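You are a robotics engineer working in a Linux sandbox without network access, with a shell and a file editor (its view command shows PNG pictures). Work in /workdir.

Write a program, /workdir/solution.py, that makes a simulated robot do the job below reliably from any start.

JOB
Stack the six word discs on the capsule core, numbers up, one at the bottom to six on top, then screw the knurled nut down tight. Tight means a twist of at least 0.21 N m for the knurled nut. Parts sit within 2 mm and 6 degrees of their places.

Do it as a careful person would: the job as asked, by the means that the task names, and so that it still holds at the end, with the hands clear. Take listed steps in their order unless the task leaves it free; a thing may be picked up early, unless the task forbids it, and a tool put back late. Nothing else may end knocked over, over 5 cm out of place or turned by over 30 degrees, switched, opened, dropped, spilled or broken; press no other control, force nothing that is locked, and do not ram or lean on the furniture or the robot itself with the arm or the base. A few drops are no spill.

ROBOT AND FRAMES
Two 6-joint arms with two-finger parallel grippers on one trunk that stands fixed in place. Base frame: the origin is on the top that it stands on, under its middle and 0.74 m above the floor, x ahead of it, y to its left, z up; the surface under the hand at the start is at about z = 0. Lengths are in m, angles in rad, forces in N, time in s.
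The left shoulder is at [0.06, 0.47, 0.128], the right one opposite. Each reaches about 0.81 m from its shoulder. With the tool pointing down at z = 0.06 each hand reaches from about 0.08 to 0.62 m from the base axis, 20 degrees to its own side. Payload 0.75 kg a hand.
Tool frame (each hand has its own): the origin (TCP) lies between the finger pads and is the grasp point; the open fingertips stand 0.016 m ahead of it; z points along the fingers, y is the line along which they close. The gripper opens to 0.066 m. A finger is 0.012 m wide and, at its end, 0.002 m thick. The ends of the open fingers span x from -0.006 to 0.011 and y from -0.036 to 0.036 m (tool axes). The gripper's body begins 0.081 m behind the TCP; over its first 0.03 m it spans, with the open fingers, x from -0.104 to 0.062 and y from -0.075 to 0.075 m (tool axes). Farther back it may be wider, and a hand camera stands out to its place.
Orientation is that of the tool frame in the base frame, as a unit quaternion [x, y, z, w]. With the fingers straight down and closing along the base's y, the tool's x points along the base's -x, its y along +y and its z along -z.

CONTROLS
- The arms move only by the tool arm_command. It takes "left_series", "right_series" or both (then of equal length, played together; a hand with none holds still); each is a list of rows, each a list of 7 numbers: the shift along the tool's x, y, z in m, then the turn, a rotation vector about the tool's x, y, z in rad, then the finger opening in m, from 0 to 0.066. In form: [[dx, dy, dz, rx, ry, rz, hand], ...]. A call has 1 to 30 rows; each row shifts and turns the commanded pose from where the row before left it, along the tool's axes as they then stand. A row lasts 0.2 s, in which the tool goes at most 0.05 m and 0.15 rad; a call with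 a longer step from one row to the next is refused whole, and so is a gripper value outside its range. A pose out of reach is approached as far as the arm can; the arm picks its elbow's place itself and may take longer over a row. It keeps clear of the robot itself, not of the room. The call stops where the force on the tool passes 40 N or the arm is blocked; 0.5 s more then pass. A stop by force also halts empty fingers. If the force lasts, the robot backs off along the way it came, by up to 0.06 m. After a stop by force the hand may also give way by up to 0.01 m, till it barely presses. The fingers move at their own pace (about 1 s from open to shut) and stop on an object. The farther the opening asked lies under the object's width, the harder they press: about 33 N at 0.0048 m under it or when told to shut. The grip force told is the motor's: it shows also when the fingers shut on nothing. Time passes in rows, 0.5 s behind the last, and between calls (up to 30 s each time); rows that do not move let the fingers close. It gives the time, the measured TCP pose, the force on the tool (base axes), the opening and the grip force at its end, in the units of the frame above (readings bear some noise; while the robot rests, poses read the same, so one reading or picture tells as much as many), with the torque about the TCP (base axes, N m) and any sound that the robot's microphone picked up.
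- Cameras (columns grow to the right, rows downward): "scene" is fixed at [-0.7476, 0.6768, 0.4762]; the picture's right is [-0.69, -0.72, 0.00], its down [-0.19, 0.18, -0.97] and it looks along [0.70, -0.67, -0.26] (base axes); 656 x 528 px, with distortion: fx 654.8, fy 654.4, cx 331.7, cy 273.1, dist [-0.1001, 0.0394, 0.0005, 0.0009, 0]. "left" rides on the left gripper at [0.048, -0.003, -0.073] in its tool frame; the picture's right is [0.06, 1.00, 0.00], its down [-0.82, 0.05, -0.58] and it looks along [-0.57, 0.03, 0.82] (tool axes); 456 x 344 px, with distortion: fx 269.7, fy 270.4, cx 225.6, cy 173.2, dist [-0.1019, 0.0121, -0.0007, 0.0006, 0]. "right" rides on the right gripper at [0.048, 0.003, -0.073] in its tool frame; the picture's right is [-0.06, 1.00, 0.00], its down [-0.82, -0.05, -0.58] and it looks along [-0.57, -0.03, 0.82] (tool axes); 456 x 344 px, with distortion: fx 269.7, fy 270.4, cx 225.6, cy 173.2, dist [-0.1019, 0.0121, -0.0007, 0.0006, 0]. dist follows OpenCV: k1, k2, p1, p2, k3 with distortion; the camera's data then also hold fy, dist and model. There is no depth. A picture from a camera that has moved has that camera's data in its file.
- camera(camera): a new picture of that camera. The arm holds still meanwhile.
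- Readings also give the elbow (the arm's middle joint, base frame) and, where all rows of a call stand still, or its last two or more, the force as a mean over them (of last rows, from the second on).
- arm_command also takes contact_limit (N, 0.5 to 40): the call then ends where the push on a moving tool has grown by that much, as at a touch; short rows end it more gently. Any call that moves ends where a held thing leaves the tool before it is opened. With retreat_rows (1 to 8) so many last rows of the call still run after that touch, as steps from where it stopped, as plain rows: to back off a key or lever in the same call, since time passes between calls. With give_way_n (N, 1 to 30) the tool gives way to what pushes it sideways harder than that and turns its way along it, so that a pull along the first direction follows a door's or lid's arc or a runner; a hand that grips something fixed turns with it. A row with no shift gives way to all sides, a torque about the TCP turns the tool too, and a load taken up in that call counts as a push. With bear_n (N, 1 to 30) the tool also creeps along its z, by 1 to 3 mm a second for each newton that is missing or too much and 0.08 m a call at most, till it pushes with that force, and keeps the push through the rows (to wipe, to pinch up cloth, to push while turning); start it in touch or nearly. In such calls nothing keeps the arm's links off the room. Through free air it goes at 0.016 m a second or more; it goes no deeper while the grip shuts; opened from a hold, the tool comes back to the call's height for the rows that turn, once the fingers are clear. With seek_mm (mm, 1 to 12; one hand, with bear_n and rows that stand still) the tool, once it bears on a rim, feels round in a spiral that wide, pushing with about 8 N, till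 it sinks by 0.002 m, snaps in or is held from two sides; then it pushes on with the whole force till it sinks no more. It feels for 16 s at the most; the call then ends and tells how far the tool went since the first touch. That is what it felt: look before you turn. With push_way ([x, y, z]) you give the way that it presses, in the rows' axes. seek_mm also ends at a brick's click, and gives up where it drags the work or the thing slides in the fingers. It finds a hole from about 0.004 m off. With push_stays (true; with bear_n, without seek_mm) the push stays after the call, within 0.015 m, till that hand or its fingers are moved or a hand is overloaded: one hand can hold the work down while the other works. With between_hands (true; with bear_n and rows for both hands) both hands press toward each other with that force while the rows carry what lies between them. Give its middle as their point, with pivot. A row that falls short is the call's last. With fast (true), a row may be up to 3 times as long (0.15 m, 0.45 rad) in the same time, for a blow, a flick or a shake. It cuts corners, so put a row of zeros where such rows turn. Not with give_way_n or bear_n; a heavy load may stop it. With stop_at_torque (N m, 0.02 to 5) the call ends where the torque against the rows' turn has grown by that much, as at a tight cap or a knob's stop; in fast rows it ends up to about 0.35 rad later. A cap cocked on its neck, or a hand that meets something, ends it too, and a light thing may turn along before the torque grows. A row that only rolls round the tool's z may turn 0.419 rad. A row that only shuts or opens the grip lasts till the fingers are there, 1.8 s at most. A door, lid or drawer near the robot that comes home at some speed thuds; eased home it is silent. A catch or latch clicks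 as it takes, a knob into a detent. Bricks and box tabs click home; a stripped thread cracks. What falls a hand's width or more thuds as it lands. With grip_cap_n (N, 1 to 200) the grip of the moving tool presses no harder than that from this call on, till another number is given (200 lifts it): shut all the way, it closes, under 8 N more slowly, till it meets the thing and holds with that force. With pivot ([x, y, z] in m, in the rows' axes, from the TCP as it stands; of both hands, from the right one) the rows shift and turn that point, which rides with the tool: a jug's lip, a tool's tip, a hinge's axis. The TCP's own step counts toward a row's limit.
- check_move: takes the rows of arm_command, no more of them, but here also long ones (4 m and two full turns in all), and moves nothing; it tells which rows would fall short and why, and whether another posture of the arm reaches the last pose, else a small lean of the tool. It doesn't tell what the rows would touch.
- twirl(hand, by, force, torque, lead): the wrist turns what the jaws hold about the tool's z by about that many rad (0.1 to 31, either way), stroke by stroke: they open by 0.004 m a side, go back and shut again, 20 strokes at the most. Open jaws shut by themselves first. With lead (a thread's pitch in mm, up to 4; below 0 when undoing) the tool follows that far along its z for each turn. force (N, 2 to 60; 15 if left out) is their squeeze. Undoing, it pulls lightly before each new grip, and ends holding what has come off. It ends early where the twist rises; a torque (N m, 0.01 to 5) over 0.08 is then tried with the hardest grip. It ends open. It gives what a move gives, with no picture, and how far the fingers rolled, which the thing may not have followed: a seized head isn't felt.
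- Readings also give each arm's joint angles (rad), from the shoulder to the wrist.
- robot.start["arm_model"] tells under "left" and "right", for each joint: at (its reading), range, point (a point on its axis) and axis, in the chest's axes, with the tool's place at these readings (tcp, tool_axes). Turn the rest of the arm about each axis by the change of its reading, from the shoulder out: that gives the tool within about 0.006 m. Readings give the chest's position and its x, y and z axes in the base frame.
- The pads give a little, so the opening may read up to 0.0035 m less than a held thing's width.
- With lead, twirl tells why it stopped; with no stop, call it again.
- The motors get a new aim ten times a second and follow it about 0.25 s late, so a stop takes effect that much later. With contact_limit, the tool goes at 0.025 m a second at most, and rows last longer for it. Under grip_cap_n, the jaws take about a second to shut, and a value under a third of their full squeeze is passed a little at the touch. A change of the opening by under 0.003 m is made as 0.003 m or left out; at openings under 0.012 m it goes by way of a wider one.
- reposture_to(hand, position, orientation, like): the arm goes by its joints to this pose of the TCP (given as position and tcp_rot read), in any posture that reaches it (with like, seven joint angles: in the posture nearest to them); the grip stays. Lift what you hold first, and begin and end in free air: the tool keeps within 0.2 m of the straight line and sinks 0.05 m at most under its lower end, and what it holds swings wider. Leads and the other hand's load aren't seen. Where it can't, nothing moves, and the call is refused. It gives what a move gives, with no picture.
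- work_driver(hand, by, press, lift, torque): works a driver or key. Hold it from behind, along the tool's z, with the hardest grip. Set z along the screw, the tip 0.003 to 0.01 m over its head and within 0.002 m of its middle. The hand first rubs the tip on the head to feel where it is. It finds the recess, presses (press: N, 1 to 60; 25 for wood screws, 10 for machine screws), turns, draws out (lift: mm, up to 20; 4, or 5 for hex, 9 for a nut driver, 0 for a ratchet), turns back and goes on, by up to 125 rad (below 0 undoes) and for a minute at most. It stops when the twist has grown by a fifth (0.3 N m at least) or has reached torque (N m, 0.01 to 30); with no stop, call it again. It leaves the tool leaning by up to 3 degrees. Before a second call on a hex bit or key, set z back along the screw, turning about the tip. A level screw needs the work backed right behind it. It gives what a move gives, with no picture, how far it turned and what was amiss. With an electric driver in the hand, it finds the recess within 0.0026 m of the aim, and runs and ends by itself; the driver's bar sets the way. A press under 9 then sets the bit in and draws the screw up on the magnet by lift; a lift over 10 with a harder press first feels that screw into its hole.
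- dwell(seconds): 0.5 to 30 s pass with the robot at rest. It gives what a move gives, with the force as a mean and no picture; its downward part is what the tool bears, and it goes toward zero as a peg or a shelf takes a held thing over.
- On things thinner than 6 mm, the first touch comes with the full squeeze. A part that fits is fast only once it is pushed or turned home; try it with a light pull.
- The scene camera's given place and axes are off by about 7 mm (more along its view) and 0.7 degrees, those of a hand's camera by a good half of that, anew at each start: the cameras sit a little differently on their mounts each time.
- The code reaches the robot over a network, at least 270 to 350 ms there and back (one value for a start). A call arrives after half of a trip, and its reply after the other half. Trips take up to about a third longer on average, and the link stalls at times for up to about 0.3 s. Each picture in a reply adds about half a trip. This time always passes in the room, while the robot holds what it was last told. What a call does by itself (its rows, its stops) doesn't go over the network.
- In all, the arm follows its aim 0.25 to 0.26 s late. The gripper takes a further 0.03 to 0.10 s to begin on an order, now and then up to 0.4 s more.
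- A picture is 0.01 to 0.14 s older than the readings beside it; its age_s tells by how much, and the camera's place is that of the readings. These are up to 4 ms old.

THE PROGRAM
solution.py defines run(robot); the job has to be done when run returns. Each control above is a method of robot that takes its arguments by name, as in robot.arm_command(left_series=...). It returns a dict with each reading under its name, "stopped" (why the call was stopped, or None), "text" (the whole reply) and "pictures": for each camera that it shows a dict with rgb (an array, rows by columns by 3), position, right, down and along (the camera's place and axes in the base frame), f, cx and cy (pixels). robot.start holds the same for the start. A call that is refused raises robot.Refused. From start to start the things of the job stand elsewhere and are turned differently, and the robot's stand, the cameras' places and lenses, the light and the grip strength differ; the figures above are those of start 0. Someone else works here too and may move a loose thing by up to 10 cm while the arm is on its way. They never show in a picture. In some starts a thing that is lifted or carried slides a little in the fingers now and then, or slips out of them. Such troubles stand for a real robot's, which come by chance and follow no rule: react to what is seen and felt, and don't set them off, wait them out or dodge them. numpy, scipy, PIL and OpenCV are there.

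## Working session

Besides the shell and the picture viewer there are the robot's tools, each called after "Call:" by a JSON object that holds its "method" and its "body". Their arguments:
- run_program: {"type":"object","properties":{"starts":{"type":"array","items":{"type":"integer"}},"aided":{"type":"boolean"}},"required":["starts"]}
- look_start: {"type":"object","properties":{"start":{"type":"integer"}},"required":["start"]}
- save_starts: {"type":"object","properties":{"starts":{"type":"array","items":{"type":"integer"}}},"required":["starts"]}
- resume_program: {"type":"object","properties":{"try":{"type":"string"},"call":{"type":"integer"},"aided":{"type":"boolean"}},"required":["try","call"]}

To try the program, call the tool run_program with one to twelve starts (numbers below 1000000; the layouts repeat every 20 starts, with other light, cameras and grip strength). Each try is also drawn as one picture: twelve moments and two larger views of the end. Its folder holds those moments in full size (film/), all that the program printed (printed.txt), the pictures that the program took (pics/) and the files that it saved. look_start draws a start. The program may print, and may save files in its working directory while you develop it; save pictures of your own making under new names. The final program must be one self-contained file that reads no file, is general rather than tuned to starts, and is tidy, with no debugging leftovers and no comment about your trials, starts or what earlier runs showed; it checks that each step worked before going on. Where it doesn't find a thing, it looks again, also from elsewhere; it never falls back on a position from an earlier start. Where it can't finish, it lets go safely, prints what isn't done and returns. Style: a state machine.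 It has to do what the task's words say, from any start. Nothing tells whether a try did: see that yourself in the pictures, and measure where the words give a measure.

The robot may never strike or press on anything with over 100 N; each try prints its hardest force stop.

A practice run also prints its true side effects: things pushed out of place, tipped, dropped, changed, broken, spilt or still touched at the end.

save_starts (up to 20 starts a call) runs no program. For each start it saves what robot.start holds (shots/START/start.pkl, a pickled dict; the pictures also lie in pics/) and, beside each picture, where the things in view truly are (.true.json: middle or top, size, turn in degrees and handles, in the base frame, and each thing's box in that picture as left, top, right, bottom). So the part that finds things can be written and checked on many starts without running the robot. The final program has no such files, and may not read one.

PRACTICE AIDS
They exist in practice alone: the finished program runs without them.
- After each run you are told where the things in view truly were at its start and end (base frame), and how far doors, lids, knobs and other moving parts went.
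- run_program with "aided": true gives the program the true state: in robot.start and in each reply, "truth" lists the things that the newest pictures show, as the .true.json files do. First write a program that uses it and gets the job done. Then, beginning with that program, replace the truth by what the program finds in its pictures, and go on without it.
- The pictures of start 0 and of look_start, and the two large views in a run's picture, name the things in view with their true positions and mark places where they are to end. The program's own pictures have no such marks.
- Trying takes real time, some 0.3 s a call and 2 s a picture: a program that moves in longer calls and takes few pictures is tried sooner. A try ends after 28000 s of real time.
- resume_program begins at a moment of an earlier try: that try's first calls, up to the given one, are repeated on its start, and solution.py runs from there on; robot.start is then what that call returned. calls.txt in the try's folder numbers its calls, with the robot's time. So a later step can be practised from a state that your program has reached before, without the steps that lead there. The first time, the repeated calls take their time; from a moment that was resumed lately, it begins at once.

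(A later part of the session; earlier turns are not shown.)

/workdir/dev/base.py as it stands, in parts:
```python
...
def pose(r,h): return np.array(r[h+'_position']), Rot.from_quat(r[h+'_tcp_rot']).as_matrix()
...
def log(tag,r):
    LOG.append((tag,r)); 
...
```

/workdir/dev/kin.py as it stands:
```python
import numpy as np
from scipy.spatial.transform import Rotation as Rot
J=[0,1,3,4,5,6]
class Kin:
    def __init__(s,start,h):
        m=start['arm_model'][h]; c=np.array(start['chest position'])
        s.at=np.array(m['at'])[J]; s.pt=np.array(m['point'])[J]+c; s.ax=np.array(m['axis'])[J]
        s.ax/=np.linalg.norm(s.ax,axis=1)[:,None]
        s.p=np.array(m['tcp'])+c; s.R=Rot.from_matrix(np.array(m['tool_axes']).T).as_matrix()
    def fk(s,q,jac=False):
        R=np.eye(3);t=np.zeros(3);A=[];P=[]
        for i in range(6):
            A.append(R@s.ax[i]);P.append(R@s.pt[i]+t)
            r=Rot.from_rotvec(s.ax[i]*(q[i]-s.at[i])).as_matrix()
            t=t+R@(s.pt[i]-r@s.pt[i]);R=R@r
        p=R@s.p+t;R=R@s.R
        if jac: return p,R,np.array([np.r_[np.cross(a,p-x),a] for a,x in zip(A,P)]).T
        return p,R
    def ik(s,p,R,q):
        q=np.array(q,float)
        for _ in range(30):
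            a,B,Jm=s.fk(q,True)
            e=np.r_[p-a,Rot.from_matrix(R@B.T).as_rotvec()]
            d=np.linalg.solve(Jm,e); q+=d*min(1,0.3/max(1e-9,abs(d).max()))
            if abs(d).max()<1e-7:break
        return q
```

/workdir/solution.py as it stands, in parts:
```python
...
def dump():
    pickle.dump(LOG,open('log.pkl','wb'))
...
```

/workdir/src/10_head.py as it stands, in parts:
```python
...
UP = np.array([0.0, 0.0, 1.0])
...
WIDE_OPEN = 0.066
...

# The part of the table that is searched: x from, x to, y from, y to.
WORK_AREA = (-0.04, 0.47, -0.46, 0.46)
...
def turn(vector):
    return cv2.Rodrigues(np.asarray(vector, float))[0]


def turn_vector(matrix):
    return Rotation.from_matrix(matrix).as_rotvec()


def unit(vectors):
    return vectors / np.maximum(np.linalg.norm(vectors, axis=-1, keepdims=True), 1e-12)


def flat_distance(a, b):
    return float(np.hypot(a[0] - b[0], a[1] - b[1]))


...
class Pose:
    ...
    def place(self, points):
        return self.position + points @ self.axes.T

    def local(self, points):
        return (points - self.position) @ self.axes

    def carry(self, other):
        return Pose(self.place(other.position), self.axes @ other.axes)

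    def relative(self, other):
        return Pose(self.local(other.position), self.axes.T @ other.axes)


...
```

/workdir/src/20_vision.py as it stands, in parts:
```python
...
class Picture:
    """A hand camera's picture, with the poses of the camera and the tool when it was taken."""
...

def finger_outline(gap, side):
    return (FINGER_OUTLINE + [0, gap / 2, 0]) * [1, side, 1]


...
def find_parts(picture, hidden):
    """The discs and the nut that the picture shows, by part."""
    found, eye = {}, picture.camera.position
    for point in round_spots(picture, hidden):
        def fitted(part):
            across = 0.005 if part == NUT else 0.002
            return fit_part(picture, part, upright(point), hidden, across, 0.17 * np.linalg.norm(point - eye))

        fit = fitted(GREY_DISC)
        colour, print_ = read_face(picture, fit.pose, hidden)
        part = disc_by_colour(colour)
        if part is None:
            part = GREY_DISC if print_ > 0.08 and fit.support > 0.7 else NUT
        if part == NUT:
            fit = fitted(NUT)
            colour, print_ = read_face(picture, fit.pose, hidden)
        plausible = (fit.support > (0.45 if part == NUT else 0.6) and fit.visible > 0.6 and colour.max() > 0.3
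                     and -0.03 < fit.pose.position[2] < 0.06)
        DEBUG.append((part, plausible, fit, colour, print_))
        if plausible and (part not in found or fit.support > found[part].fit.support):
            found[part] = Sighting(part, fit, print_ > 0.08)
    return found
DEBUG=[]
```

View /workdir/start0/pics/000_scene.png

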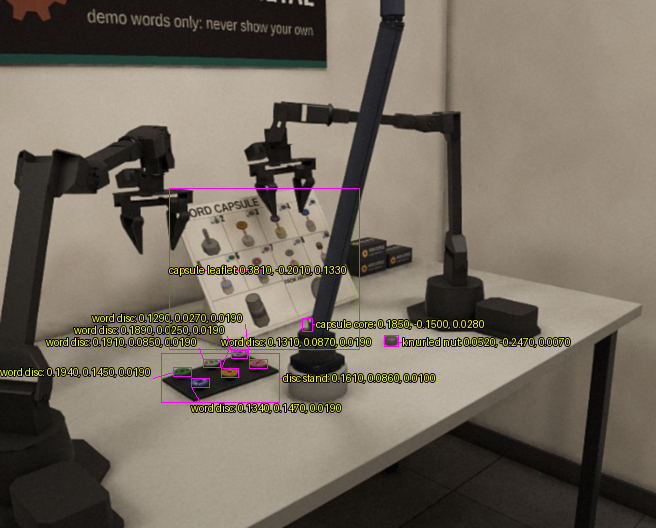

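```bash
cd /workdir && cat dev/lay.py; python dev/lay.py; ls runs/005_start0 runs/005_start0/*; python - <<'E'
import pickle,numpy as np
d=pickle.load(open('shots/0/start.pkl','rb'))
print(d.keys())
import pprint
pprint.pprint(d['arm_model'],width=200)
E
cat shots/0/pics/000_scene.true.json | head -80
```

```text
import json,pickle,numpy as np,cv2
ims=[]
for s in range(20):
    d=pickle.load(open(f'shots/{s}/start.pkl','rb'))
    t=json.load(open(f'shots/{s}/pics/000_scene.true.json'))['things']
    print('---',s,'L',d['left_position'],'R',d['right_position'],'cam',d['pictures']['scene']['position'],d['pictures']['scene']['f'],d['pictures']['scene']['rgb'].shape, d['pictures']['left']['f'], d['pictures']['left']['rgb'].shape)
    for x in t:
        if x['name']!='word disc': print('   ',x['name'],x['centre'],x['yaw'],x['size'],x.get('box'))
    print('    discs',[(x['centre'][:2],x['yaw'],x['tilt']) for x in t if x['name']=='word disc'])
    ims.append(cv2.resize(d['pictures']['scene']['rgb'][:,:,::-1],(656,528)))
for k in range(0,20,4):
    cv2.imwrite(f'dev/sc{k}.png',np.vstack([np.hstack(ims[k:k+2]),np.hstack(ims[k+2:k+4])]))
--- 0 L [0.3402, 0.0917, 0.2204] R [0.297, -0.1904, 0.2549] cam [-0.7476  0.6768  0.4762] 654.8 (528, 656, 3) 269.7 (344, 456, 3)
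    knurled nut [0.052, -0.247, 0.007] 82.0 [0.028, 0.028, 0.014] [384, 335, 398, 346]
    capsule leaflet [0.381, -0.201, 0.133] -85.0 [0.42, 0.193, 0.265] [169, 188, 359, 349]
    capsule core [0.185, -0.15, 0.028] -90.0 [0.027, 0.031, 0.04] [302, 318, 312, 331]
    disc stand [0.161, 0.086, 0.01] -92.0 [0.176, 0.112, 0.02] [161, 353, 279, 402]
    discs [([0.131, 0.087], -76.0, 0), ([0.189, 0.025], -94.0, 0), ([0.134, 0.147], -85.0, 0), ([0.194, 0.145], -112.0, 0), ([0.129, 0.027], -67.0, 0), ([0.191, 0.085], -103.0, 0)]
--- 1 L [0.4114, 0.3461, 0.2217] R [0.3484, -0.0582, 0.22] cam [-0.505   0.5103  0.3451] 618.1 (528, 656, 3) 269.7 (344, 456, 3)
    knurled nut [0.269, -0.144, 0.007] 97.0 [0.028, 0.028, 0.014] [412, 352, 428, 364]
    capsule core [0.285, -0.05, 0.028] -90.0 [0.027, 0.031, 0.04] [360, 340, 378, 361]
    capsule leaflet [0.519, -0.158, 0.133] -82.0 [0.42, 0.193, 0.265] [233, 191, 450, 358]
    disc stand [0.249, 0.17, 0.01] -101.0 [0.176, 0.112, 0.02] [187, 377, 327, 428]
    discs [([0.22, 0.175], -85.0, 0), ([0.267, 0.105], -103.0, 0), ([0.231, 0.234], -94.0, 0), ([0.29, 0.223], -121.0, 0), ([0.208, 0.117], -76.0, 0), ([0.279, 0.164], -112.0, 0)]
--- 2 L [0.3126, 0.3833, 0.3007] R [0.2889, 0.0003, 0.2198] cam [-0.3412 -0.5083  1.0192] 654.8 (528, 656, 3) 269.7 (344, 456, 3)
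    knurled nut [0.141, -0.074, 0.007] 158.0 [0.028, 0.028, 0.014] [415, 413, 431, 431]
    capsule leaflet [0.376, 0.049, 0.133] -94.0 [0.42, 0.193, 0.265] [377, 158, 606, 422]
    capsule core [0.185, 0.0, 0.028] -90.0 [0.027, 0.031, 0.04] [408, 369, 424, 386]
    disc stand [0.139, 0.187, 0.01] -92.0 [0.176, 0.112, 0.02] [292, 294, 387, 375]
    discs [([0.109, 0.188], -76.0, 0), ([0.167, 0.126], -94.0, 0), ([0.111, 0.248], -85.0, 0), ([0.171, 0.246], -112.0, 0), ([0.107, 0.128], -67.0, 0), ([0.169, 0.186], -103.0, 0)]
--- 3 L [0.3818, 0.4038, 0.2682] R [0.3958, -0.471, 0.2034] cam [-0.0973  0.7852  0.5367] 597.3 (528, 656, 3) 269.7 (344, 456, 3)
    knurled nut [0.231, -0.139, 0.007] -151.0 [0.028, 0.028, 0.014] [392, 270, 406, 284]
    boxed capsule kit [0.523, -0.417, 0.066] -89.0 [0.11, 0.07, 0.044] None
    boxed capsule kit [0.527, -0.42, 0.022] -90.0 [0.11, 0.07, 0.044] None
    boxed capsule kit [0.532, -0.543, 0.022] -88.0 [0.11, 0.07, 0.044] None
    disc stand [0.255, 0.247, 0.01] -72.0 [0.176, 0.112, 0.02] [216, 352, 313, 448]
    capsule leaflet [0.464, 0.116, 0.133] -86.0 [0.42, 0.193, 0.265] [62, 145, 317, 405]
    discs [([0.227, 0.238], -56.0, 0), ([0.302, 0.199], -74.0, 0), ([0.208, 0.295], -65.0, 0), ([0.265, 0.314], -92.0, 0), ([0.245, 0.181], -47.0, 0), ([0.284, 0.256], -83.0, 0)]
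--- 4 L [0.3254, 0.1354, 0.2519] R [0.366, -0.1999, 0.2214] cam [-0.1635  0.5708  0.407 ] 631.5 (528, 656, 3) 269.7 (344, 456, 3)
    knurled nut [0.253, -0.286, 0.007] -116.0 [0.028, 0.028, 0.014] [363, 300, 381, 314]
    capsule core [0.285, -0.1, 0.028] -90.0 [0.027, 0.031, 0.04] [283, 320, 303, 344]
    capsule leaflet [0.508, -0.033, 0.133] -87.0 [0.42, 0.193, 0.265] [28, 139, 273, 422]
    disc stand [0.25, 0.107, 0.01] -88.0 [0.176, 0.112, 0.02] [128, 384, 302, 489]
    discs [([0.22, 0.106], -72.0, 0), ([0.281, 0.048], -90.0, 0), ([0.218, 0.166], -81.0, 0), ([0.278, 0.168], -108.0, 0), ([0.221, 0.046], -63.0, 0), ([0.28, 0.108], -99.0, 0)]
--- 5 L [0.2872, 0.0213, 0.2195] R [0.2903, -0.3007, 0.3102] cam [-0.2634  0.4298  0.4857] 654.8 (528, 656, 3) 269.7 (344, 456, 3)
    knurled nut [0.372, -0.236, 0.007] 162.0 [0.028, 0.028, 0.014] [291, 298, 308, 313]
    disc stand [0.234, -0.007, 0.01] -60.0 [0.176, 0.112, 0.02] [183, 362, 314, 461]
    capsule core [0.285, -0.15, 0.028] -90.0 [0.027, 0.031, 0.04] [292, 318, 313, 343]
    capsule leaflet [0.525, -0.24, 0.133] -97.0 [0.42, 0.193, 0.265] [89, 109, 361, 344]
    discs [([0.208, -0.022], -44.0, 0), ([0.29, -0.045], -62.0, 0), ([0.179, 0.03], -53.0, 0), ([0.231, 0.06], -80.0, 0), ([0.238, -0.074], -35.0, 0), ([0.26, 0.008], -71.0, 0)]
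--- 6 L [0.3172, 0.1547, 0.2447] R [0.3377, -0.1009, 0.2205] cam [-0.2986  0.5798  0.432 ] 652.9 (528, 656, 3) 269.7 (344, 456, 3)
    knurled nut [0.19, -0.129, 0.007] 6.0 [0.028, 0.028, 0.014] [379, 354, 398, 370]
    capsule core [0.285, -0.05, 0.028] -90.0 [0.027, 0.031, 0.04] [293, 336, 313, 360]
    capsule leaflet [0.46, 0.062, 0.133] -87.0 [0.42, 0.193, 0.265] [24, 160, 304, 444]
    disc stand [0.223, 0.091, 0.01] -114.0 [0.176, 0.112, 0.02] [184, 382, 347, 462]
    discs [([0.196, 0.103], -98.0, 0), ([0.226, 0.024], -116.0, 0), ([0.221, 0.158], -107.0, 0), ([0.276, 0.133], -134.0, 0), ([0.171, 0.049], -89.0, 0), ([0.251, 0.079], -125.0, 0)]
--- 7 L [0.3307, 0.1212, 0.221] R [0.3226, -0.1413, 0.2206] cam [-0.2322  0.6169  0.3663] 654.8 (528, 656, 3) 269.7 (344, 456, 3)
    knurled nut [0.238, -0.355, 0.007] -22.0 [0.028, 0.028, 0.014] [428, 304, 445, 317]
    capsule core [0.235, -0.1, 0.028] -90.0 [0.027, 0.031, 0.04] [347, 331, 367, 355]
    disc stand [0.227, 0.12, 0.01] -83.0 [0.176, 0.112, 0.02] [166, 385, 335, 477]
    capsule leaflet [0.484, -0.015, 0.133] -100.0 [0.42, 0.193, 0.265] [84, 157, 332, 409]
    discs [([0.197, 0.117], -67.0, 0), ([0.264, 0.064], -85.0, 0), ([0.19, 0.176], -76.0, 0), ([0.25, 0.184], -103.0, 0), ([0.204, 0.057], -58.0, 0), ([0.257, 0.124], -94.0, 0)]
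--- 8 L [0.3969, 0.252, 0.2211] R [0.3481, -0.0594, 0.2195] cam [-0.2319  0.6462  0.4313] 654.8 (528, 656, 3) 269.7 (344, 456, 3)
    knurled nut [0.287, -0.267, 0.007] 88.0 [0.028, 0.028, 0.014] [387, 288, 403, 301]
    capsule leaflet [0.446, 0.008, 0.133] -98.0 [0.42, 0.193, 0.265] [109, 148, 352, 408]
    capsule core [0.235, -0.05, 0.028] -90.0 [0.027, 0.031, 0.04] [341, 324, 360, 348]
    disc stand [0.211, 0.169, 0.01] -109.0 [0.176, 0.112, 0.02] [174, 389, 354, 487]
    discs [([0.183, 0.178], -93.0, 0), ([0.22, 0.102], -111.0, 0), ([0.202, 0.235], -102.0, 0), ([0.258, 0.216], -129.0, 0), ([0.163, 0.121], -84.0, 0), ([0.239, 0.159], -120.0, 0)]
--- 9 L [0.2954, 0.1946, 0.296] R [0.2855, -0.0419, 0.2616] cam [-0.2287  0.6344  0.4642] 654.8 (528, 656, 3) 269.7 (344, 456, 3)
    knurled nut [0.258, -0.238, 0.007] -11.0 [0.028, 0.028, 0.014] [374, 296, 391, 309]
    capsule core [0.335, -0.05, 0.028] -90.0 [0.027, 0.031, 0.04] [269, 308, 287, 331]
    disc stand [0.24, 0.157, 0.01] -113.0 [0.176, 0.112, 0.02] [151, 377, 318, 469]
    capsule leaflet [0.561, -0.092, 0.133] -87.0 [0.42, 0.193, 0.265] [85, 127, 305, 358]
    discs [([0.213, 0.169], -97.0, 0), ([0.244, 0.09], -115.0, 0), ([0.236, 0.224], -106.0, 0), ([0.291, 0.2], -133.0, 0), ([0.189, 0.114], -88.0, 0), ([0.268, 0.145], -124.0, 0)]
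--- 10 L [0.3374, 0.1027, 0.2513] R [0.3206, -0.1472, 0.2478] cam [-0.2156  0.6506  0.3231] 654.8 (528, 656, 3) 269.7 (344, 456, 3)
    knurled nut [0.241, -0.335, 0.007] -27.0 [0.028, 0.028, 0.014] [363, 318, 379, 331]
    capsule leaflet [0.429, -0.099, 0.133] -99.0 [0.42, 0.193, 0.265] [83, 171, 327, 404]
    capsule core [0.235, -0.05, 0.028] -90.0 [0.027, 0.031, 0.04] [275, 346, 296, 371]
    disc stand [0.178, 0.117, 0.01] -74.0 [0.176, 0.112, 0.02] [166, 396, 316, 482]
    discs [([0.149, 0.109], -58.0, 0), ([0.223, 0.067], -76.0, 0), ([0.133, 0.166], -67.0, 0), ([0.19, 0.183], -94.0, 0), ([0.166, 0.051], -49.0, 0), ([0.207, 0.125], -85.0, 0)]
--- 11 L [0.3027, 0.1827, 0.2942] R [0.3303, -0.1219, 0.2211] cam [-0.5159  0.7913  0.5748] 654.8 (528, 656, 3) 269.7 (344, 456, 3)
    knurled nut [0.355, -0.138, 0.007] 91.0 [0.028, 0.028, 0.014] [315, 308, 328, 318]
    capsule core [0.335, -0.05, 0.028] -90.0 [0.027, 0.031, 0.04] [292, 310, 306, 327]
    capsule leaflet [0.542, -0.071, 0.133] -78.0 [0.42, 0.193, 0.265] [149, 165, 326, 349]
    disc stand [0.239, 0.092, 0.01] -110.0 [0.176, 0.112, 0.02] [222, 348, 340, 401]
    discs [([0.211, 0.102], -94.0, 0), ([0.247, 0.025], -112.0, 0), ([0.232, 0.159], -103.0, 0), ([0.288, 0.138], -130.0, 0), ([0.19, 0.046], -85.0, 0), ([0.267, 0.082], -121.0, 0)]
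--- 12 L [0.3642, 0.2038, 0.2216] R [0.3356, -0.1094, 0.2204] cam [-0.3344  0.616   0.3392] 654.8 (528, 656, 3) 269.7 (344, 456, 3)
    knurled nut [0.193, -0.114, 0.007] 125.0 [0.028, 0.028, 0.014] [383, 360, 402, 375]
    capsule core [0.285, -0.1, 0.028] -90.0 [0.027, 0.031, 0.04] [329, 331, 348, 352]
    capsule leaflet [0.492, 0.011, 0.133] -97.0 [0.42, 0.193, 0.265] [53, 177, 333, 403]
    disc stand [0.184, 0.096, 0.01] -109.0 [0.176, 0.112, 0.02] [214, 387, 382, 456]
    discs [([0.155, 0.106], -93.0, 0), ([0.192, 0.03], -111.0, 0), ([0.175, 0.163], -102.0, 0), ([0.232, 0.143], -129.0, 0), ([0.135, 0.05], -84.0, 0), ([0.212, 0.087], -120.0, 0)]
--- 13 L [0.3215, 0.2678, 0.2992] R [0.2891, 0.0036, 0.2196] cam [-0.234   0.6808  0.5113] 654.8 (528, 656, 3) 269.7 (344, 456, 3)
    knurled nut [0.173, -0.083, 0.007] -179.0 [0.028, 0.028, 0.014] [331, 326, 349, 343]
    capsule core [0.285, 0.05, 0.028] -90.0 [0.027, 0.031, 0.04] [219, 331, 239, 356]
    capsule leaflet [0.476, -0.021, 0.133] -87.0 [0.42, 0.193, 0.265] [23, 124, 275, 391]
    disc stand [0.174, 0.132, 0.01] -88.0 [0.176, 0.112, 0.02] [184, 370, 331, 469]
    discs [([0.144, 0.131], -72.0, 0), ([0.206, 0.073], -90.0, 0), ([0.142, 0.191], -81.0, 0), ([0.202, 0.193], -108.0, 0), ([0.146, 0.071], -63.0, 0), ([0.204, 0.133], -99.0, 0)]
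--- 14 L [0.3382, 0.2453, 0.2221] R [0.2882, -0.0181, 0.2195] cam [-0.4751  0.5089  0.4626] 544.2 (528, 656, 3) 269.7 (344, 456, 3)
    knurled nut [0.072, -0.201, 0.007] 11.0 [0.028, 0.028, 0.014] [405, 323, 421, 336]
    capsule core [0.235, 0.0, 0.028] -90.0 [0.027, 0.031, 0.04] [264, 314, 281, 334]
    capsule leaflet [0.429, 0.072, 0.133] -85.0 [0.42, 0.193, 0.265] [42, 168, 293, 378]
    disc stand [0.138, 0.138, 0.01] -72.0 [0.176, 0.112, 0.02] [173, 356, 301, 433]
    discs [([0.11, 0.128], -56.0, 0), ([0.185, 0.089], -74.0, 0), ([0.091, 0.186], -65.0, 0), ([0.148, 0.204], -92.0, 0), ([0.128, 0.071], -47.0, 0), ([0.167, 0.147], -83.0, 0)]
--- 15 L [0.3119, 0.1669, 0.283] R [0.3316, -0.1211, 0.2456] cam [-0.2119  0.6656  0.4797] 646.9 (528, 656, 3) 269.7 (344, 456, 3)
    knurled nut [0.234, -0.331, 0.007] -26.0 [0.028, 0.028, 0.014] [330, 264, 345, 276]
    capsule leaflet [0.411, -0.169, 0.133] -100.0 [0.42, 0.193, 0.265] [70, 116, 322, 355]
    capsule core [0.185, -0.1, 0.028] -90.0 [0.027, 0.031, 0.04] [295, 304, 313, 327]
    disc stand [0.16, 0.153, 0.01] -122.0 [0.176, 0.112, 0.02] [140, 382, 315, 484]
    discs [([0.134, 0.168], -106.0, 0), ([0.154, 0.086], -124.0, 0), ([0.166, 0.22], -115.0, 0), ([0.217, 0.188], -142.0, 0), ([0.103, 0.117], -97.0, 0), ([0.186, 0.137], -133.0, 0)]
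--- 16 L [0.3196, 0.1497, 0.278] R [0.3376, -0.1011, 0.2207] cam [-0.3081 -0.6118  0.4532] 561.8 (528, 656, 3) 269.7 (344, 456, 3)
    knurled nut [0.33, -0.16, 0.007] -115.0 [0.028, 0.028, 0.014] [473, 385, 492, 403]
    capsule core [0.285, -0.05, 0.028] -90.0 [0.027, 0.031, 0.04] [401, 352, 420, 373]
    capsule leaflet [0.519, -0.08, 0.133] -94.0 [0.42, 0.193, 0.265] [399, 184, 666, 403]
    disc stand [0.16, 0.111, 0.01] -86.0 [0.176, 0.112, 0.02] [243, 338, 350, 396]
    discs [([0.13, 0.109], -70.0, 0), ([0.194, 0.053], -88.0, 0), ([0.126, 0.168], -79.0, 0), ([0.186, 0.173], -106.0, 0), ([0.134, 0.049], -61.0, 0), ([0.19, 0.113], -97.0, 0)]
--- 17 L [0.3417, 0.0873, 0.2522] R [0.3122, -0.1645, 0.2219] cam [-0.3236  0.4611  0.4848] 614.4 (528, 656, 3) 269.7 (344, 456, 3)
    knurled nut [0.22, -0.28, 0.007] 87.0 [0.028, 0.028, 0.014] [365, 280, 381, 296]
    capsule leaflet [0.415, 0.0, 0.133] -75.0 [0.42, 0.193, 0.265] [-12, 115, 283, 417]
    capsule core [0.185, -0.1, 0.028] -90.0 [0.027, 0.031, 0.04] [306, 315, 327, 339]
    disc stand [0.148, 0.099, 0.01] -75.0 [0.176, 0.112, 0.02] [142, 370, 305, 493]
    discs [([0.119, 0.091], -59.0, 0), ([0.193, 0.049], -77.0, 0), ([0.103, 0.149], -68.0, 0), ([0.161, 0.165], -95.0, 0), ([0.135, 0.033], -50.0, 0), ([0.177, 0.107], -86.0, 0)]
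--- 18 L [0.3267, 0.1319, 0.221] R [0.3119, -0.1661, 0.2888] cam [-0.1733  0.596   0.3006] 654.8 (528, 656, 3) 269.7 (344, 456, 3)
    knurled nut [0.222, -0.153, 0.007] -108.0 [0.028, 0.028, 0.014] [353, 348, 374, 364]
    disc stand [0.249, 0.043, 0.01] -109.0 [0.176, 0.112, 0.02] [168, 370, 352, 447]
    capsule core [0.335, -0.15, 0.028] -90.0 [0.027, 0.031, 0.04] [284, 315, 303, 338]
    capsule leaflet [0.571, -0.2, 0.133] -102.0 [0.42, 0.193, 0.265] [51, 155, 321, 361]
    discs [([0.221, 0.053], -93.0, 0), ([0.258, -0.023], -111.0, 0), ([0.24, 0.11], -102.0, 0), ([0.297, 0.09], -129.0, 0), ([0.202, -0.004], -84.0, 0), ([0.278, 0.034], -120.0, 0)]
--- 19 L [0.3685, 0.1961, 0.221] R [0.3246, -0.1366, 0.2213] cam [-0.287  -0.5716  0.4936] 625.2 (528, 656, 3) 269.7 (344, 456, 3)
    knurled nut [0.305, -0.142, 0.007] 78.0 [0.028, 0.028, 0.014] [448, 398, 470, 418]
    capsule core [0.335, -0.05, 0.028] -90.0 [0.027, 0.031, 0.04] [413, 348, 434, 372]
    capsule leaflet [0.512, -0.065, 0.133] -89.0 [0.42, 0.193, 0.265] [370, 158, 615, 423]
    disc stand [0.224, 0.08, 0.01] -98.0 [0.176, 0.112, 0.02] [251, 337, 374, 408]
    discs [([0.194, 0.084], -82.0, 0), ([0.244, 0.016], -100.0, 0), ([0.203, 0.143], -91.0, 0), ([0.262, 0.134], -118.0, 0), ([0.185, 0.025], -73.0, 0), ([0.253, 0.075], -109.0, 0)]
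runs/005_start0/calls.txt
runs/005_start0/film.png
runs/005_start0/log.pkl
runs/005_start0/printed.txt
runs/005_start0/solution.py

runs/005_start0:
calls.txt
film
film.png
log.pkl
pics
printed.txt
solution.py

runs/005_start0/film:
00_0s.png
01_6s.png
02_6s.png
03_11s.png
04_17s.png
05_28s.png
06_28s.png
07_33s.png
08_39s.png
09_45s.png
10_45s.png
11_47s.png

runs/005_start0/pics:
000_left.json
000_left.png
000_right.json
000_right.png
000_scene.json
000_scene.png
006_left.json
006_left.png
009_left.json
009_left.png
011_left.json
011_left.png
013_left.json
013_left.png
017_left.json
017_left.png
020_left.json
020_left.png
024_left.json
024_left.png
027_right.json
027_right.png
030_right.json
030_right.png
032_right.json
032_right.png
034_right.json
034_right.png
037_right.json
037_right.png
039_right.json
039_right.png
043_right.json
043_right.png
045_right.json
045_right.png
dict_keys(['stopped', 'text', 'time', 'left_position', 'left_tcp_rot', 'left_contact_force', 'left_moment', 'left_finger_gap', 'left_grasp_force', 'left_joint angles', 'left_elbow', 'right_position', 'right_tcp_rot', 'right_contact_force', 'right_moment', 'right_finger_gap', 'right_grasp_force', 'right_joint angles', 'right_elbow', 'chest position', 'chest axes', 'pictures', 'arm_model'])
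{'left': {'at': [0.93288, 0.42167, 0.0, 1.00636, 0.0007, 1.73084, 0.92729],
          'axis': [[0.0, 0.0, -1.0], [0.8034, 0.5955, 0.0], [0.0, 0.0, 0.0], [0.8034, 0.5955, 0.0], [-0.5894, 0.7952, -0.1423], [0.8034, 0.5954, -0.0007], [0.0108, -0.0134, 0.9999]],
          'point': [[0.06, 0.47, -0.048], [0.06, 0.47, 0.0], [0.06, 0.47, 0.0], [0.1655, 0.3277, 0.2494], [0.2833, 0.1687, 0.2779], [0.3423, 0.0892, 0.2921], [0.3412, 0.0906, 0.1874]],
          'range': [[-3.05433, 3.05433], [-1.81514, 1.22173], [0.0, 0.0], [0.03491, 3.10669], [-3.05433, 3.05433], [-1.8326, 2.19911], [-3.05433, 3.05433]],
          'slides': [False, False, False, False, False, False, False],
          'tcp': [0.3402, 0.0918, 0.0924],
          'tool_axes': [[-0.9999, 0.0049, 0.01], [0.005, 0.9999, 0.0133], [-0.01, 0.0134, -0.9999]]},
 'right': {'at': [0.86848, 0.0377, 0.0, 1.43623, -0.0014, 1.68285, 0.86307],
           'axis': [[0.0, 0.0, 1.0], [-0.7633, 0.646, 0.0], [0.0, 0.0, 0.0], [-0.7633, 0.646, 0.0], [0.643, 0.7597, 0.0968], [-0.7632, 0.6461, -0.0013], [-0.0087, -0.0124, -0.9999]],
           'point': [[0.06, -0.47, -0.048], [0.06, -0.47, 0.0], [0.06, -0.47, 0.0], [0.1057, -0.416, 0.2976], [0.2343, -0.264, 0.3169], [0.2986, -0.188, 0.3266], [0.2977, -0.1893, 0.2219]],
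           'range': [[-3.05433, 3.05433], [-1.81514, 1.22173], [0.0, 0.0], [0.03491, 3.10669], [-3.05433, 3.05433], [-1.8326, 2.19911], [-3.05433, 3.05433]],
           'slides': [False, False, False, False, False, False, False],
           'tcp': [0.297, -0.1905, 0.1269],
           'tool_axes': [[-1.0, -0.0044, 0.008], [-0.0045, 0.9999, -0.0124], [-0.0079, -0.0124, -0.9999]]}}
{"time_s": 0.0, "things": [{"name": "word disc", "centre": [0.131, 0.087, 0.019], "size": [0.03, 0.03, 0.003], "yaw": -76.0, "tilt": 0, "foot_top_z": [0.017, 0.02], "box": [221, 368, 238, 377]}, {"name": "word disc", "centre": [0.189, 0.025, 0.019], "size": [0.03, 0.03, 0.003], "yaw": -94.0, "tilt": 0, "foot_top_z": [0.017, 0.02], "box": [231, 350, 247, 358]}, {"name": "word disc", "centre": [0.134, 0.147, 0.019], "size": [0.03, 0.03, 0.003], "yaw": -85.0, "tilt": 0, "foot_top_z": [0.017, 0.02], "box": [191, 378, 209, 387]}, {"name": "word disc", "centre": [0.194, 0.145, 0.019], "size": [0.03, 0.03, 0.003], "yaw": -112.0, "tilt": 0, "foot_top_z": [0.017, 0.02], "box": [173, 367, 191, 376]}, {"name": "word disc", "centre": [0.129, 0.027, 0.019], "size": [0.03, 0.03, 0.003], "yaw": -67.0, "tilt": 0, "foot_top_z": [0.017, 0.02], "box": [249, 359, 267, 368]}, {"name": "word disc", "centre": [0.191, 0.085, 0.019], "size": [0.03, 0.03, 0.003], "yaw": -103.0, "tilt": 0, "foot_top_z": [0.017, 0.02], "box": [203, 359, 220, 367]}, {"name": "knurled nut", "centre": [0.052, -0.247, 0.007], "size": [0.028, 0.028, 0.014], "yaw": 82.0, "tilt": 0, "foot_top_z": [0.0, 0.014], "box": [384, 335, 398, 346]}, {"name": "capsule leaflet", "centre": [0.381, -0.201, 0.133], "size": [0.42, 0.193, 0.265], "yaw": -85.0, "tilt": 0, "foot_top_z": [0.0, 0.265], "box": [169, 188, 359, 349]}, {"name": "capsule core", "centre": [0.185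, -0.15, 0.028], "size": [0.027, 0.031, 0.04], "yaw": -90.0, "tilt": 0, "foot_top_z": [0.008, 0.048], "box": [302, 318, 312, 331]}, {"name": "disc stand", "centre": [0.161, 0.086, 0.01], "size": [0.176, 0.112, 0.02], "yaw": -92.0, "tilt": 0, "foot_top_z": [0.0, 0.02], "box": [161, 353, 279, 402]}]}
```

```bash
cd /workdir && cat > dev/k1.py <<'E'
import sys,pickle,json; sys.path.insert(0,'dev')
from kin import *; from base import pose
np.set_printoptions(precision=1,suppress=True,linewidth=200)
for run in ('004_start13','005_start0','005_start3','005_start5'):
    L=pickle.load(open(f'runs/{run}/log.pkl','rb'));st=L[0][1]
    for h in ('left','right'):
        K=Kin(st,h);E=[]
        for t,r in L:
            if t=='go':
                q=np.array(r[h+'_joint angles'])[J];p,R=K.fk(q);pp,RR=pose(r,h)
                E.append(np.r_[(p-pp)*1000,Rot.from_matrix(R@RR.T).as_rotvec()*1000])
        print(run,h,np.mean(E,0),np.std(E,0))
# lean needed
def need(sh,p,z,sgn,lim=0.59):
    for l in range(0,40):
        a=np.radians(l);w=np.array([p[0],p[1]+sgn*0.2*np.sin(a),z+0.2*np.cos(a)])
        if np.linalg.norm(w-sh)<lim:return l
    return 99
for s in range(20):
    t=json.load(open(f'shots/{s}/pics/000_scene.true.json'))['things']
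    c=[x['centre'] for x in t if x['name']=='capsule core'];c=c[0] if c else [0.285,0.05]
    o=[]
    for x in t:
        if x['name']=='word disc':
            o.append(tuple(max(need(np.array([.06,.47*g,.128]),c,.075,g),need(np.array([.06,.47*g,.128]),x['centre'],.075,g)) for g in (1,-1)))
    print(s,c[:2],o,[min(a) for a in o])
E
python dev/k1.py; grep -h -i -E "stopp|reach" runs/005_start2/printed.txt | head
```

```text
004_start13 left [ 0.1 -0.   0.  -0.2  0.1  0.3] [0.2 0.3 0.3 1.1 1.1 1. ]
004_start13 right [ 0.1 -0.1  0.3 -0.  -1.1 -0.4] [0.1 0.1 0.2 0.8 0.9 0.8]
005_start0 left [ 0.  -0.1  0.1  0.   0.2 -0.6] [0.2 0.2 0.3 1.4 0.9 1.1]
005_start0 right [-0.1 -0.1 -0.   0.1  0.1  0.7] [0.2 0.2 0.2 0.8 1.  1.3]
005_start3 left [ 0.1  0.   0.  -0.1 -0.   0.3] [0.2 0.2 0.2 0.9 1.  1.1]
005_start3 right [0.1 0.1 0.  0.2 0.6 0.1] [0.2 0.2 0.3 1.2 1.1 0.8]
005_start5 left [ 0.1  0.   0.3 -0.2 -0.2  0.2] [0.3 0.2 0.4 1.3 1.2 1.2]
005_start5 right [ 0.1  0.1  0.3  0.3 -0.4 -0.3] [0.2 0.2 0.1 1.  0.8 0.9]
0 [0.185, -0.15] [(18, 0), (18, 0), (18, 15), (18, 17), (18, 0), (18, 0)] [0, 0, 15, 17, 0, 0]
1 [0.285, -0.05] [(0, 28), (0, 12), (0, 99), (0, 99), (0, 10), (0, 30)] [0, 0, 0, 0, 0, 0]
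2 [0.185, 0.0] [(0, 25), (0, 10), (0, 99), (0, 99), (0, 9), (0, 27)] [0, 0, 0, 0, 0, 0]
3 [0.285, 0.05] [(0, 99), (0, 99), (0, 99), (0, 99), (0, 32), (0, 99)] [0, 0, 0, 0, 0, 0]
4 [0.285, -0.1] [(13, 8), (13, 0), (13, 25), (13, 31), (13, 0), (13, 15)] [8, 0, 13, 13, 0, 13]
5 [0.285, -0.15] [(27, 0), (27, 0), (27, 0), (27, 0), (27, 0), (27, 0)] [0, 0, 0, 0, 0, 0]
6 [0.285, -0.05] [(0, 6), (0, 0), (0, 23), (0, 21), (0, 0), (0, 3)] [0, 0, 0, 0, 0, 0]
7 [0.235, -0.1] [(8, 10), (8, 1), (8, 26), (8, 33), (8, 0), (8, 17)] [8, 1, 8, 8, 0, 8]
8 [0.235, -0.05] [(0, 26), (0, 7), (0, 99), (0, 99), (0, 9), (0, 25)] [0, 0, 0, 0, 0, 0]
9 [0.335, -0.05] [(6, 25), (6, 6), (6, 99), (6, 99), (6, 8), (6, 24)] [6, 6, 6, 6, 6, 6]
10 [0.235, -0.05] [(0, 5), (0, 0), (0, 20), (0, 28), (0, 0), (0, 13)] [0, 0, 0, 0, 0, 0]
11 [0.335, -0.05] [(6, 6), (6, 0), (6, 24), (6, 24), (6, 0), (6, 6)] [6, 0, 6, 6, 0, 6]
12 [0.285, -0.1] [(13, 4), (13, 0), (13, 21), (13, 20), (13, 0), (13, 2)] [4, 0, 13, 13, 0, 2]
13 [0.285, 0.05] [(0, 11), (0, 0), (0, 27), (0, 31), (0, 0), (0, 15)] [0, 0, 0, 0, 0, 0]
14 [0.235, 0.0] [(0, 9), (0, 1), (0, 24), (0, 31), (0, 0), (0, 16)] [0, 0, 0, 0, 0, 0]
15 [0.185, -0.1] [(4, 21), (4, 0), (4, 37), (4, 31), (4, 5), (4, 14)] [4, 0, 4, 4, 4, 4]
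16 [0.285, -0.05] [(0, 4), (0, 0), (0, 20), (0, 25), (0, 0), (0, 8)] [0, 0, 0, 0, 0, 0]
17 [0.185, -0.1] [(4, 0), (4, 0), (4, 14), (4, 21), (4, 0), (4, 6)] [0, 0, 4, 4, 0, 4]
18 [0.335, -0.15] [(34, 0), (34, 0), (34, 11), (34, 12), (34, 0), (34, 0)] [0, 0, 11, 12, 0, 0]
19 [0.335, -0.05] [(6, 0), (6, 0), (6, 17), (6, 20), (6, 0), (6, 3)] [0, 0, 6, 6, 0, 3]
GO right [ 0.141 -0.074  0.05 ] err [ 29.7  -4.3 -32.6] [ 0.6 -0.6 -3.6] stopped in row 3 (right hand): the force on the tool passed its limit at 40 N (the readings are from after the stop); the commanded pose is now the measured one F [-0.6, -0.7, 3.3] gap 0.0657 0.1
```

```bash
cd /workdir && cat > src/30_arm.py <<'E'


# ---------------------------------------------------------------- the arms

class Trouble(Exception):
    """A step did not work; the message tells what was seen or felt."""


class Chain:
    """The kinematics of one arm, by its six driven joints."""

    def __init__(self, model, chest):
        driven = [k for k, axis in enumerate(model["axis"]) if any(axis)]
        self.driven = driven
        self.rest = np.array(model["at"])[driven]
        self.points = np.array(model["point"])[driven] + chest
        self.axes = unit(np.array(model["axis"])[driven])
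        self.limits = np.array(model["range"])[driven]
        self.tool = Pose(np.array(model["tcp"]) + chest, proper(np.array(model["tool_axes"]).T))
        self.shoulder = self.points[1]
        self.wrist = self.tool.local(self.points[4])

    def forward(self, angles):
        """The tool's pose, and how it moves and turns with each joint."""
        link, axes, points = Pose(np.zeros(3), np.eye(3)), [], []
        for axis, point, angle in zip(self.axes, self.points, angles - self.rest):
            axes.append(link.axes @ axis)
            points.append(link.place(point))
            swing = turn(axis * angle)
            link = link.carry(Pose(point - swing @ point, swing))
        pose = link.carry(self.tool)
        return pose, np.hstack([np.cross(axes, pose.position - np.array(points)), axes]).T

    def inverse(self, pose, angles):
        for _ in range(40):
            now, slopes = self.forward(angles)
            miss = np.r_[pose.position - now.position, turn_vector(pose.axes @ now.axes.T)]
            step = np.linalg.solve(slopes.T @ slopes + 1e-7 * np.eye(6), slopes.T @ miss)
            angles = angles + step * min(1, 0.25 / max(np.abs(step).max(), 1e-9))
            if np.abs(step).max() < 1e-6:
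                break
        return angles

    def stretch(self, pose):
        return float(np.linalg.norm(pose.place(self.wrist) - self.shoulder))

    def within_reach(self, pose):
        """This pose, drawn toward the shoulder as far as the arm needs."""
        span = pose.place(self.wrist) - self.shoulder
        flat = np.hypot(span[0], span[1])
        room = np.sqrt(max(LONGEST_STRETCH ** 2 - span[2] ** 2, 0.0))
        return Pose(pose.position - span * [1, 1, 0] * max(0.0, 1 - room / flat), pose.axes)


def between(start, goal, pace):
    """Poses on the straight way from start to goal, at most a row's step apart."""
    shift, swing = goal.position - start.position, turn_vector(goal.axes @ start.axes.T)
    count = max(1, int(np.ceil(max(np.linalg.norm(shift) / pace, np.linalg.norm(swing) / ROW_TURN) - 1e-6)))
    return [Pose(start.position + shift * share, turn(swing * share) @ start.axes)
            for share in np.arange(1, count + 1) / count]


class Arm:
    """One arm with its gripper and camera.

    A joint only moves once its command has crossed a dead band of friction, so each command
    is led ahead of the wanted angle on the side toward which the joint is to move.
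    """

    def __init__(self, robot, side):
        self.robot, self.side = robot, side
        self.outward = 1 if side == "left" else -1
        self.chain = Chain(robot.start["arm_model"][side], np.array(robot.start["chest position"]))
        self.opening = WIDE_OPEN
        self.tilt = np.eye(3)
        self.read(robot.start)
        self.forget_command()
        self.mount = self.pose.relative(camera_pose(robot.start["pictures"][side]))

    def read(self, reply):
        self.pose = Pose(np.array(reply[f"{self.side}_position"]),
                         Rotation.from_quat(reply[f"{self.side}_tcp_rot"]).as_matrix())
        self.angles = self.chain.inverse(self.pose, np.array(reply[f"{self.side}_joint angles"])[self.chain.driven])
        self.gap = reply[f"{self.side}_finger_gap"]
        self.force = np.array(reply[f"{self.side}_contact_force"])
        self.moment = np.array(reply[f"{self.side}_moment"])

    def forget_command(self):
        self.command, self.pushing = self.angles, np.full(6, 0.5)

    def dead_bands(self, pose):
        bands = DEAD_BANDS.copy()
        bands[1] *= flat_distance(pose.position, self.chain.shoulder)
        return bands

    def stance(self, lean=0.0):
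        """Fingers truly down and closing along x, or leaning away from the shoulder."""
        heading = turn(UP * -self.outward * np.pi / 2)
        return self.tilt @ heading @ turn([0, -lean, 0]) @ np.diag([-1.0, 1.0, -1.0])

    def send(self, commands, rest=0, **options):
        """Play joint commands as rows; gives the reason of a stop, or None."""
        aim, rows = self.chain.forward(self.command)[0], []
        for command in commands:
            for pose in between(aim, self.chain.forward(command)[0], ROW_SHIFT):
                step = aim.relative(pose)
                rows.append([*step.position.tolist(), *turn_vector(step.axes).tolist(), self.opening])
                aim = pose
        rows += [[0.0] * 6 + [self.opening]] * rest
        for first in range(0, len(rows), MOST_ROWS):
            reply = self.robot.arm_command(**{f"{self.side}_series": rows[first:first + MOST_ROWS]}, **options)
            self.read(reply)
            if reply["stopped"] or "out of reach" in reply["text"]:
                self.forget_command()
                return reply["stopped"] or "a pose was out of reach"
        if commands:
            self.command = commands[-1]
        return None

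    def glide(self, goals, pace=0.025, **options):
        """Go along straight lines through these poses; gives the reason of a stop, or None."""
        angles, start, commands = self.angles, self.pose, []
        lead = self.command - angles + (1 - self.pushing) * self.dead_bands(start)
        for goal in goals:
            for index, pose in enumerate(between(start, goal, pace)):
                pose = self.chain.within_reach(pose)
                wanted = self.chain.inverse(pose, angles)
                if np.any(wanted < self.chain.limits[:, 0] + 0.02) or np.any(wanted > self.chain.limits[:, 1] - 0.02):
                    raise Trouble(f"the {self.side} arm cannot take a pose on its way")
                moving = np.abs(wanted - angles) > LEAST_TURNS
                self.pushing = np.where(moving, wanted > angles, self.pushing)
                offset = lead - (1 - self.pushing) * self.dead_bands(pose)
                if index == 0:
                    commands.append(angles + offset)
                angles = np.where(moving, wanted, angles)
                commands.append(angles + offset)
            start = goal
        return self.send(commands, **options)

    def go(self, *goals, pace=0.025):
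        stop = self.glide(goals, pace)
        if stop:
            raise Trouble(stop)

    def settle(self, goal, tolerance, pace=0.012):
        """Go to a pose and correct by the readings until the TCP is within the tolerance."""
        for _ in range(6):
            self.go(goal, pace=pace)
            if np.linalg.norm(goal.position - self.pose.position) < tolerance:
                break

    def travel(self, goal, height):
        """Go to a pose by way of this height."""
        corners = [Pose(np.r_[pose.position[:2], height], pose.axes) for pose in (self.pose, goal)]
        corners = [corner for corner, pose in zip(corners, (self.pose, goal)) if pose.position[2] < height]
        self.go(*corners, goal)

    def grip(self, opening, **options):
        self.opening = opening
        self.send([], rest=1, **options)

    def look(self):
        data = self.robot.camera(camera=self.side)["pictures"][self.side]
        return Picture(data, self.pose.carry(self.mount), self.pose, self.gap)
E
python - <<'E'
import re
s=open('/workdir/src/10_head.py').read()
s=s.replace('''# The part of the table that is searched''','''# The arms: a row's longest step, the longest span from shoulder to wrist that is used, the joints'
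# dead bands (the shoulder's for each metre of reach) and the least turn worth asking of each.
MOST_ROWS, ROW_SHIFT, ROW_TURN = 30, 0.048, 0.12
LONGEST_STRETCH = 0.597
DEAD_BANDS = np.array([0.0062, 0.056, 0.013, 0.010, 0.009, 0.008])
LEAST_TURNS = np.array([0.0003, 0.0008, 0.0015, 0.003, 0.003, 0.006])

# The part of the table that is searched''')
s=s.replace('''def unit(vectors):''','''def proper(matrix):
    """The rotation nearest to a matrix of rounded readings."""
    return Rotation.from_matrix(matrix).as_matrix()


def unit(vectors):''')
open('/workdir/src/10_head.py','w').write(s)
s=open('/workdir/src/20_vision.py').read()
s=s.replace('''def finger_outline(gap, side):''','''def camera_pose(data):
    return Pose(np.array(data["position"]), proper(np.array([data["right"], data["down"], data["along"]]).T))


def finger_outline(gap, side):''')
s=s.replace("        DEBUG.append((part, plausible, fit, colour, print_))\n","").replace("DEBUG=[]","")
open('/workdir/src/20_vision.py','w').write(s.rstrip()+"\n")
E
cat > dev/build.py <<'E'
import sys,glob
# usage: build.py [final | extra dev files...]
parts=sorted(glob.glob('/workdir/src/*.py'))
s=''.join(open(p).read() for p in parts)
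if sys.argv[1:]!=['final']:
    for f in ['dev/trace.py']+sys.argv[1:]+['dev/tail.py']: s+='\n\n'+open('/workdir/'+f).read()
open('/workdir/solution.py','w').write(s)
E
cat > dev/trace.py <<'E'
import pickle, traceback
np.set_printoptions(precision=1, suppress=True, linewidth=220)
LOG=[]; CALLS=[0]; TRUTH={}; VERBOSE=[False]
def mm(v): return np.round(np.asarray(v)*1000,1)
def deg(R): return np.round(np.degrees(turn_vector(R)),1)
class Spy:
    def __init__(s,robot): s._r=robot; s.start=robot.start; s.Refused=robot.Refused; LOG.append(('start',robot.start)); TRUTH['now']=robot.start.get('truth')
    def __getattr__(s,name):
        f=getattr(s._r,name)
        def call(**k):
            r=f(**k); CALLS[0]+=1
            if name=='camera': TRUTH['now']=r.get('truth')
            else: LOG.append((name,k,r,CALLS[0]))
            if r.get('stopped') or name not in('camera','arm_command') or any(w in r['text'] for w in('sound','heard','reach')):
                print('   [%d] %s:'%(CALLS[0],name),r.get('stopped'),{a:b for a,b in r.items() if not a.startswith(('left_','right_','chest')) and a not in('text','pictures','truth','stopped')})
            return r
        return call
_look=Arm.look
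def look(self):
    data=self.robot.camera(camera=self.side)["pictures"][self.side]
    p=Picture(data,self.pose.carry(self.mount),self.pose,self.gap); p.call=CALLS[0]
    LOG.append(('look',self.side,data,[(q.position,q.axes) for q in(p.camera,p.tool)],p.gap,TRUTH['now'],CALLS[0]))
    return p
Arm.look=look
_glide=Arm.glide
def glide(self,goals,pace=0.025,**o):
    s=_glide(self,goals,pace,**o); g=goals[-1]
    if VERBOSE[0]: print('   [%d] %s -> %s err %s %s F %s gap %.1f'%(CALLS[0],self.side[0],mm(g.position),mm(self.pose.position-g.position),deg(self.pose.axes@g.axes.T),self.force,self.gap*1000))
    return s
Arm.glide=glide
E
cat > dev/tail.py <<'E'
_run=run
def run(robot):
    try: _run(Spy(robot))
    except Exception: traceback.print_exc(); print(traceback.format_exc())
    pickle.dump(LOG,open('log.pkl','wb'))
E
cat > dev/p1.py <<'E'
def run(robot):
    VERBOSE[0]=True
    rng=np.random.default_rng(0)
    arms=[Arm(robot,s) for s in('left','right')]
    for a in arms: a.go(Pose(np.array([0.24,0.38*a.outward,0.22]),a.stance()))
    a=arms[0]
    for base,lean in (([0.25,0.1,0.09],0),([0.22,-0.09,0.09],0.15)):
        R=a.stance(lean); p=np.array(base)
        a.travel(Pose(p,R),0.12)
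        for k in range(10):
            d=rng.normal(size=3)*(0.002 if k%3 else 0.008)
            print('step',mm(d)); a.settle(Pose(p+d,R),0.0003)
        q=a.pose.position; a.send([],rest=3); print('creep',mm(a.pose.position-q))
        a.go(Pose(a.pose.position-UP*.02,R),pace=.005)
        q=a.pose.position; a.send([],rest=3); print('creep',mm(a.pose.position-q))
E
python dev/build.py dev/p1.py
```

```text
(no output)
```

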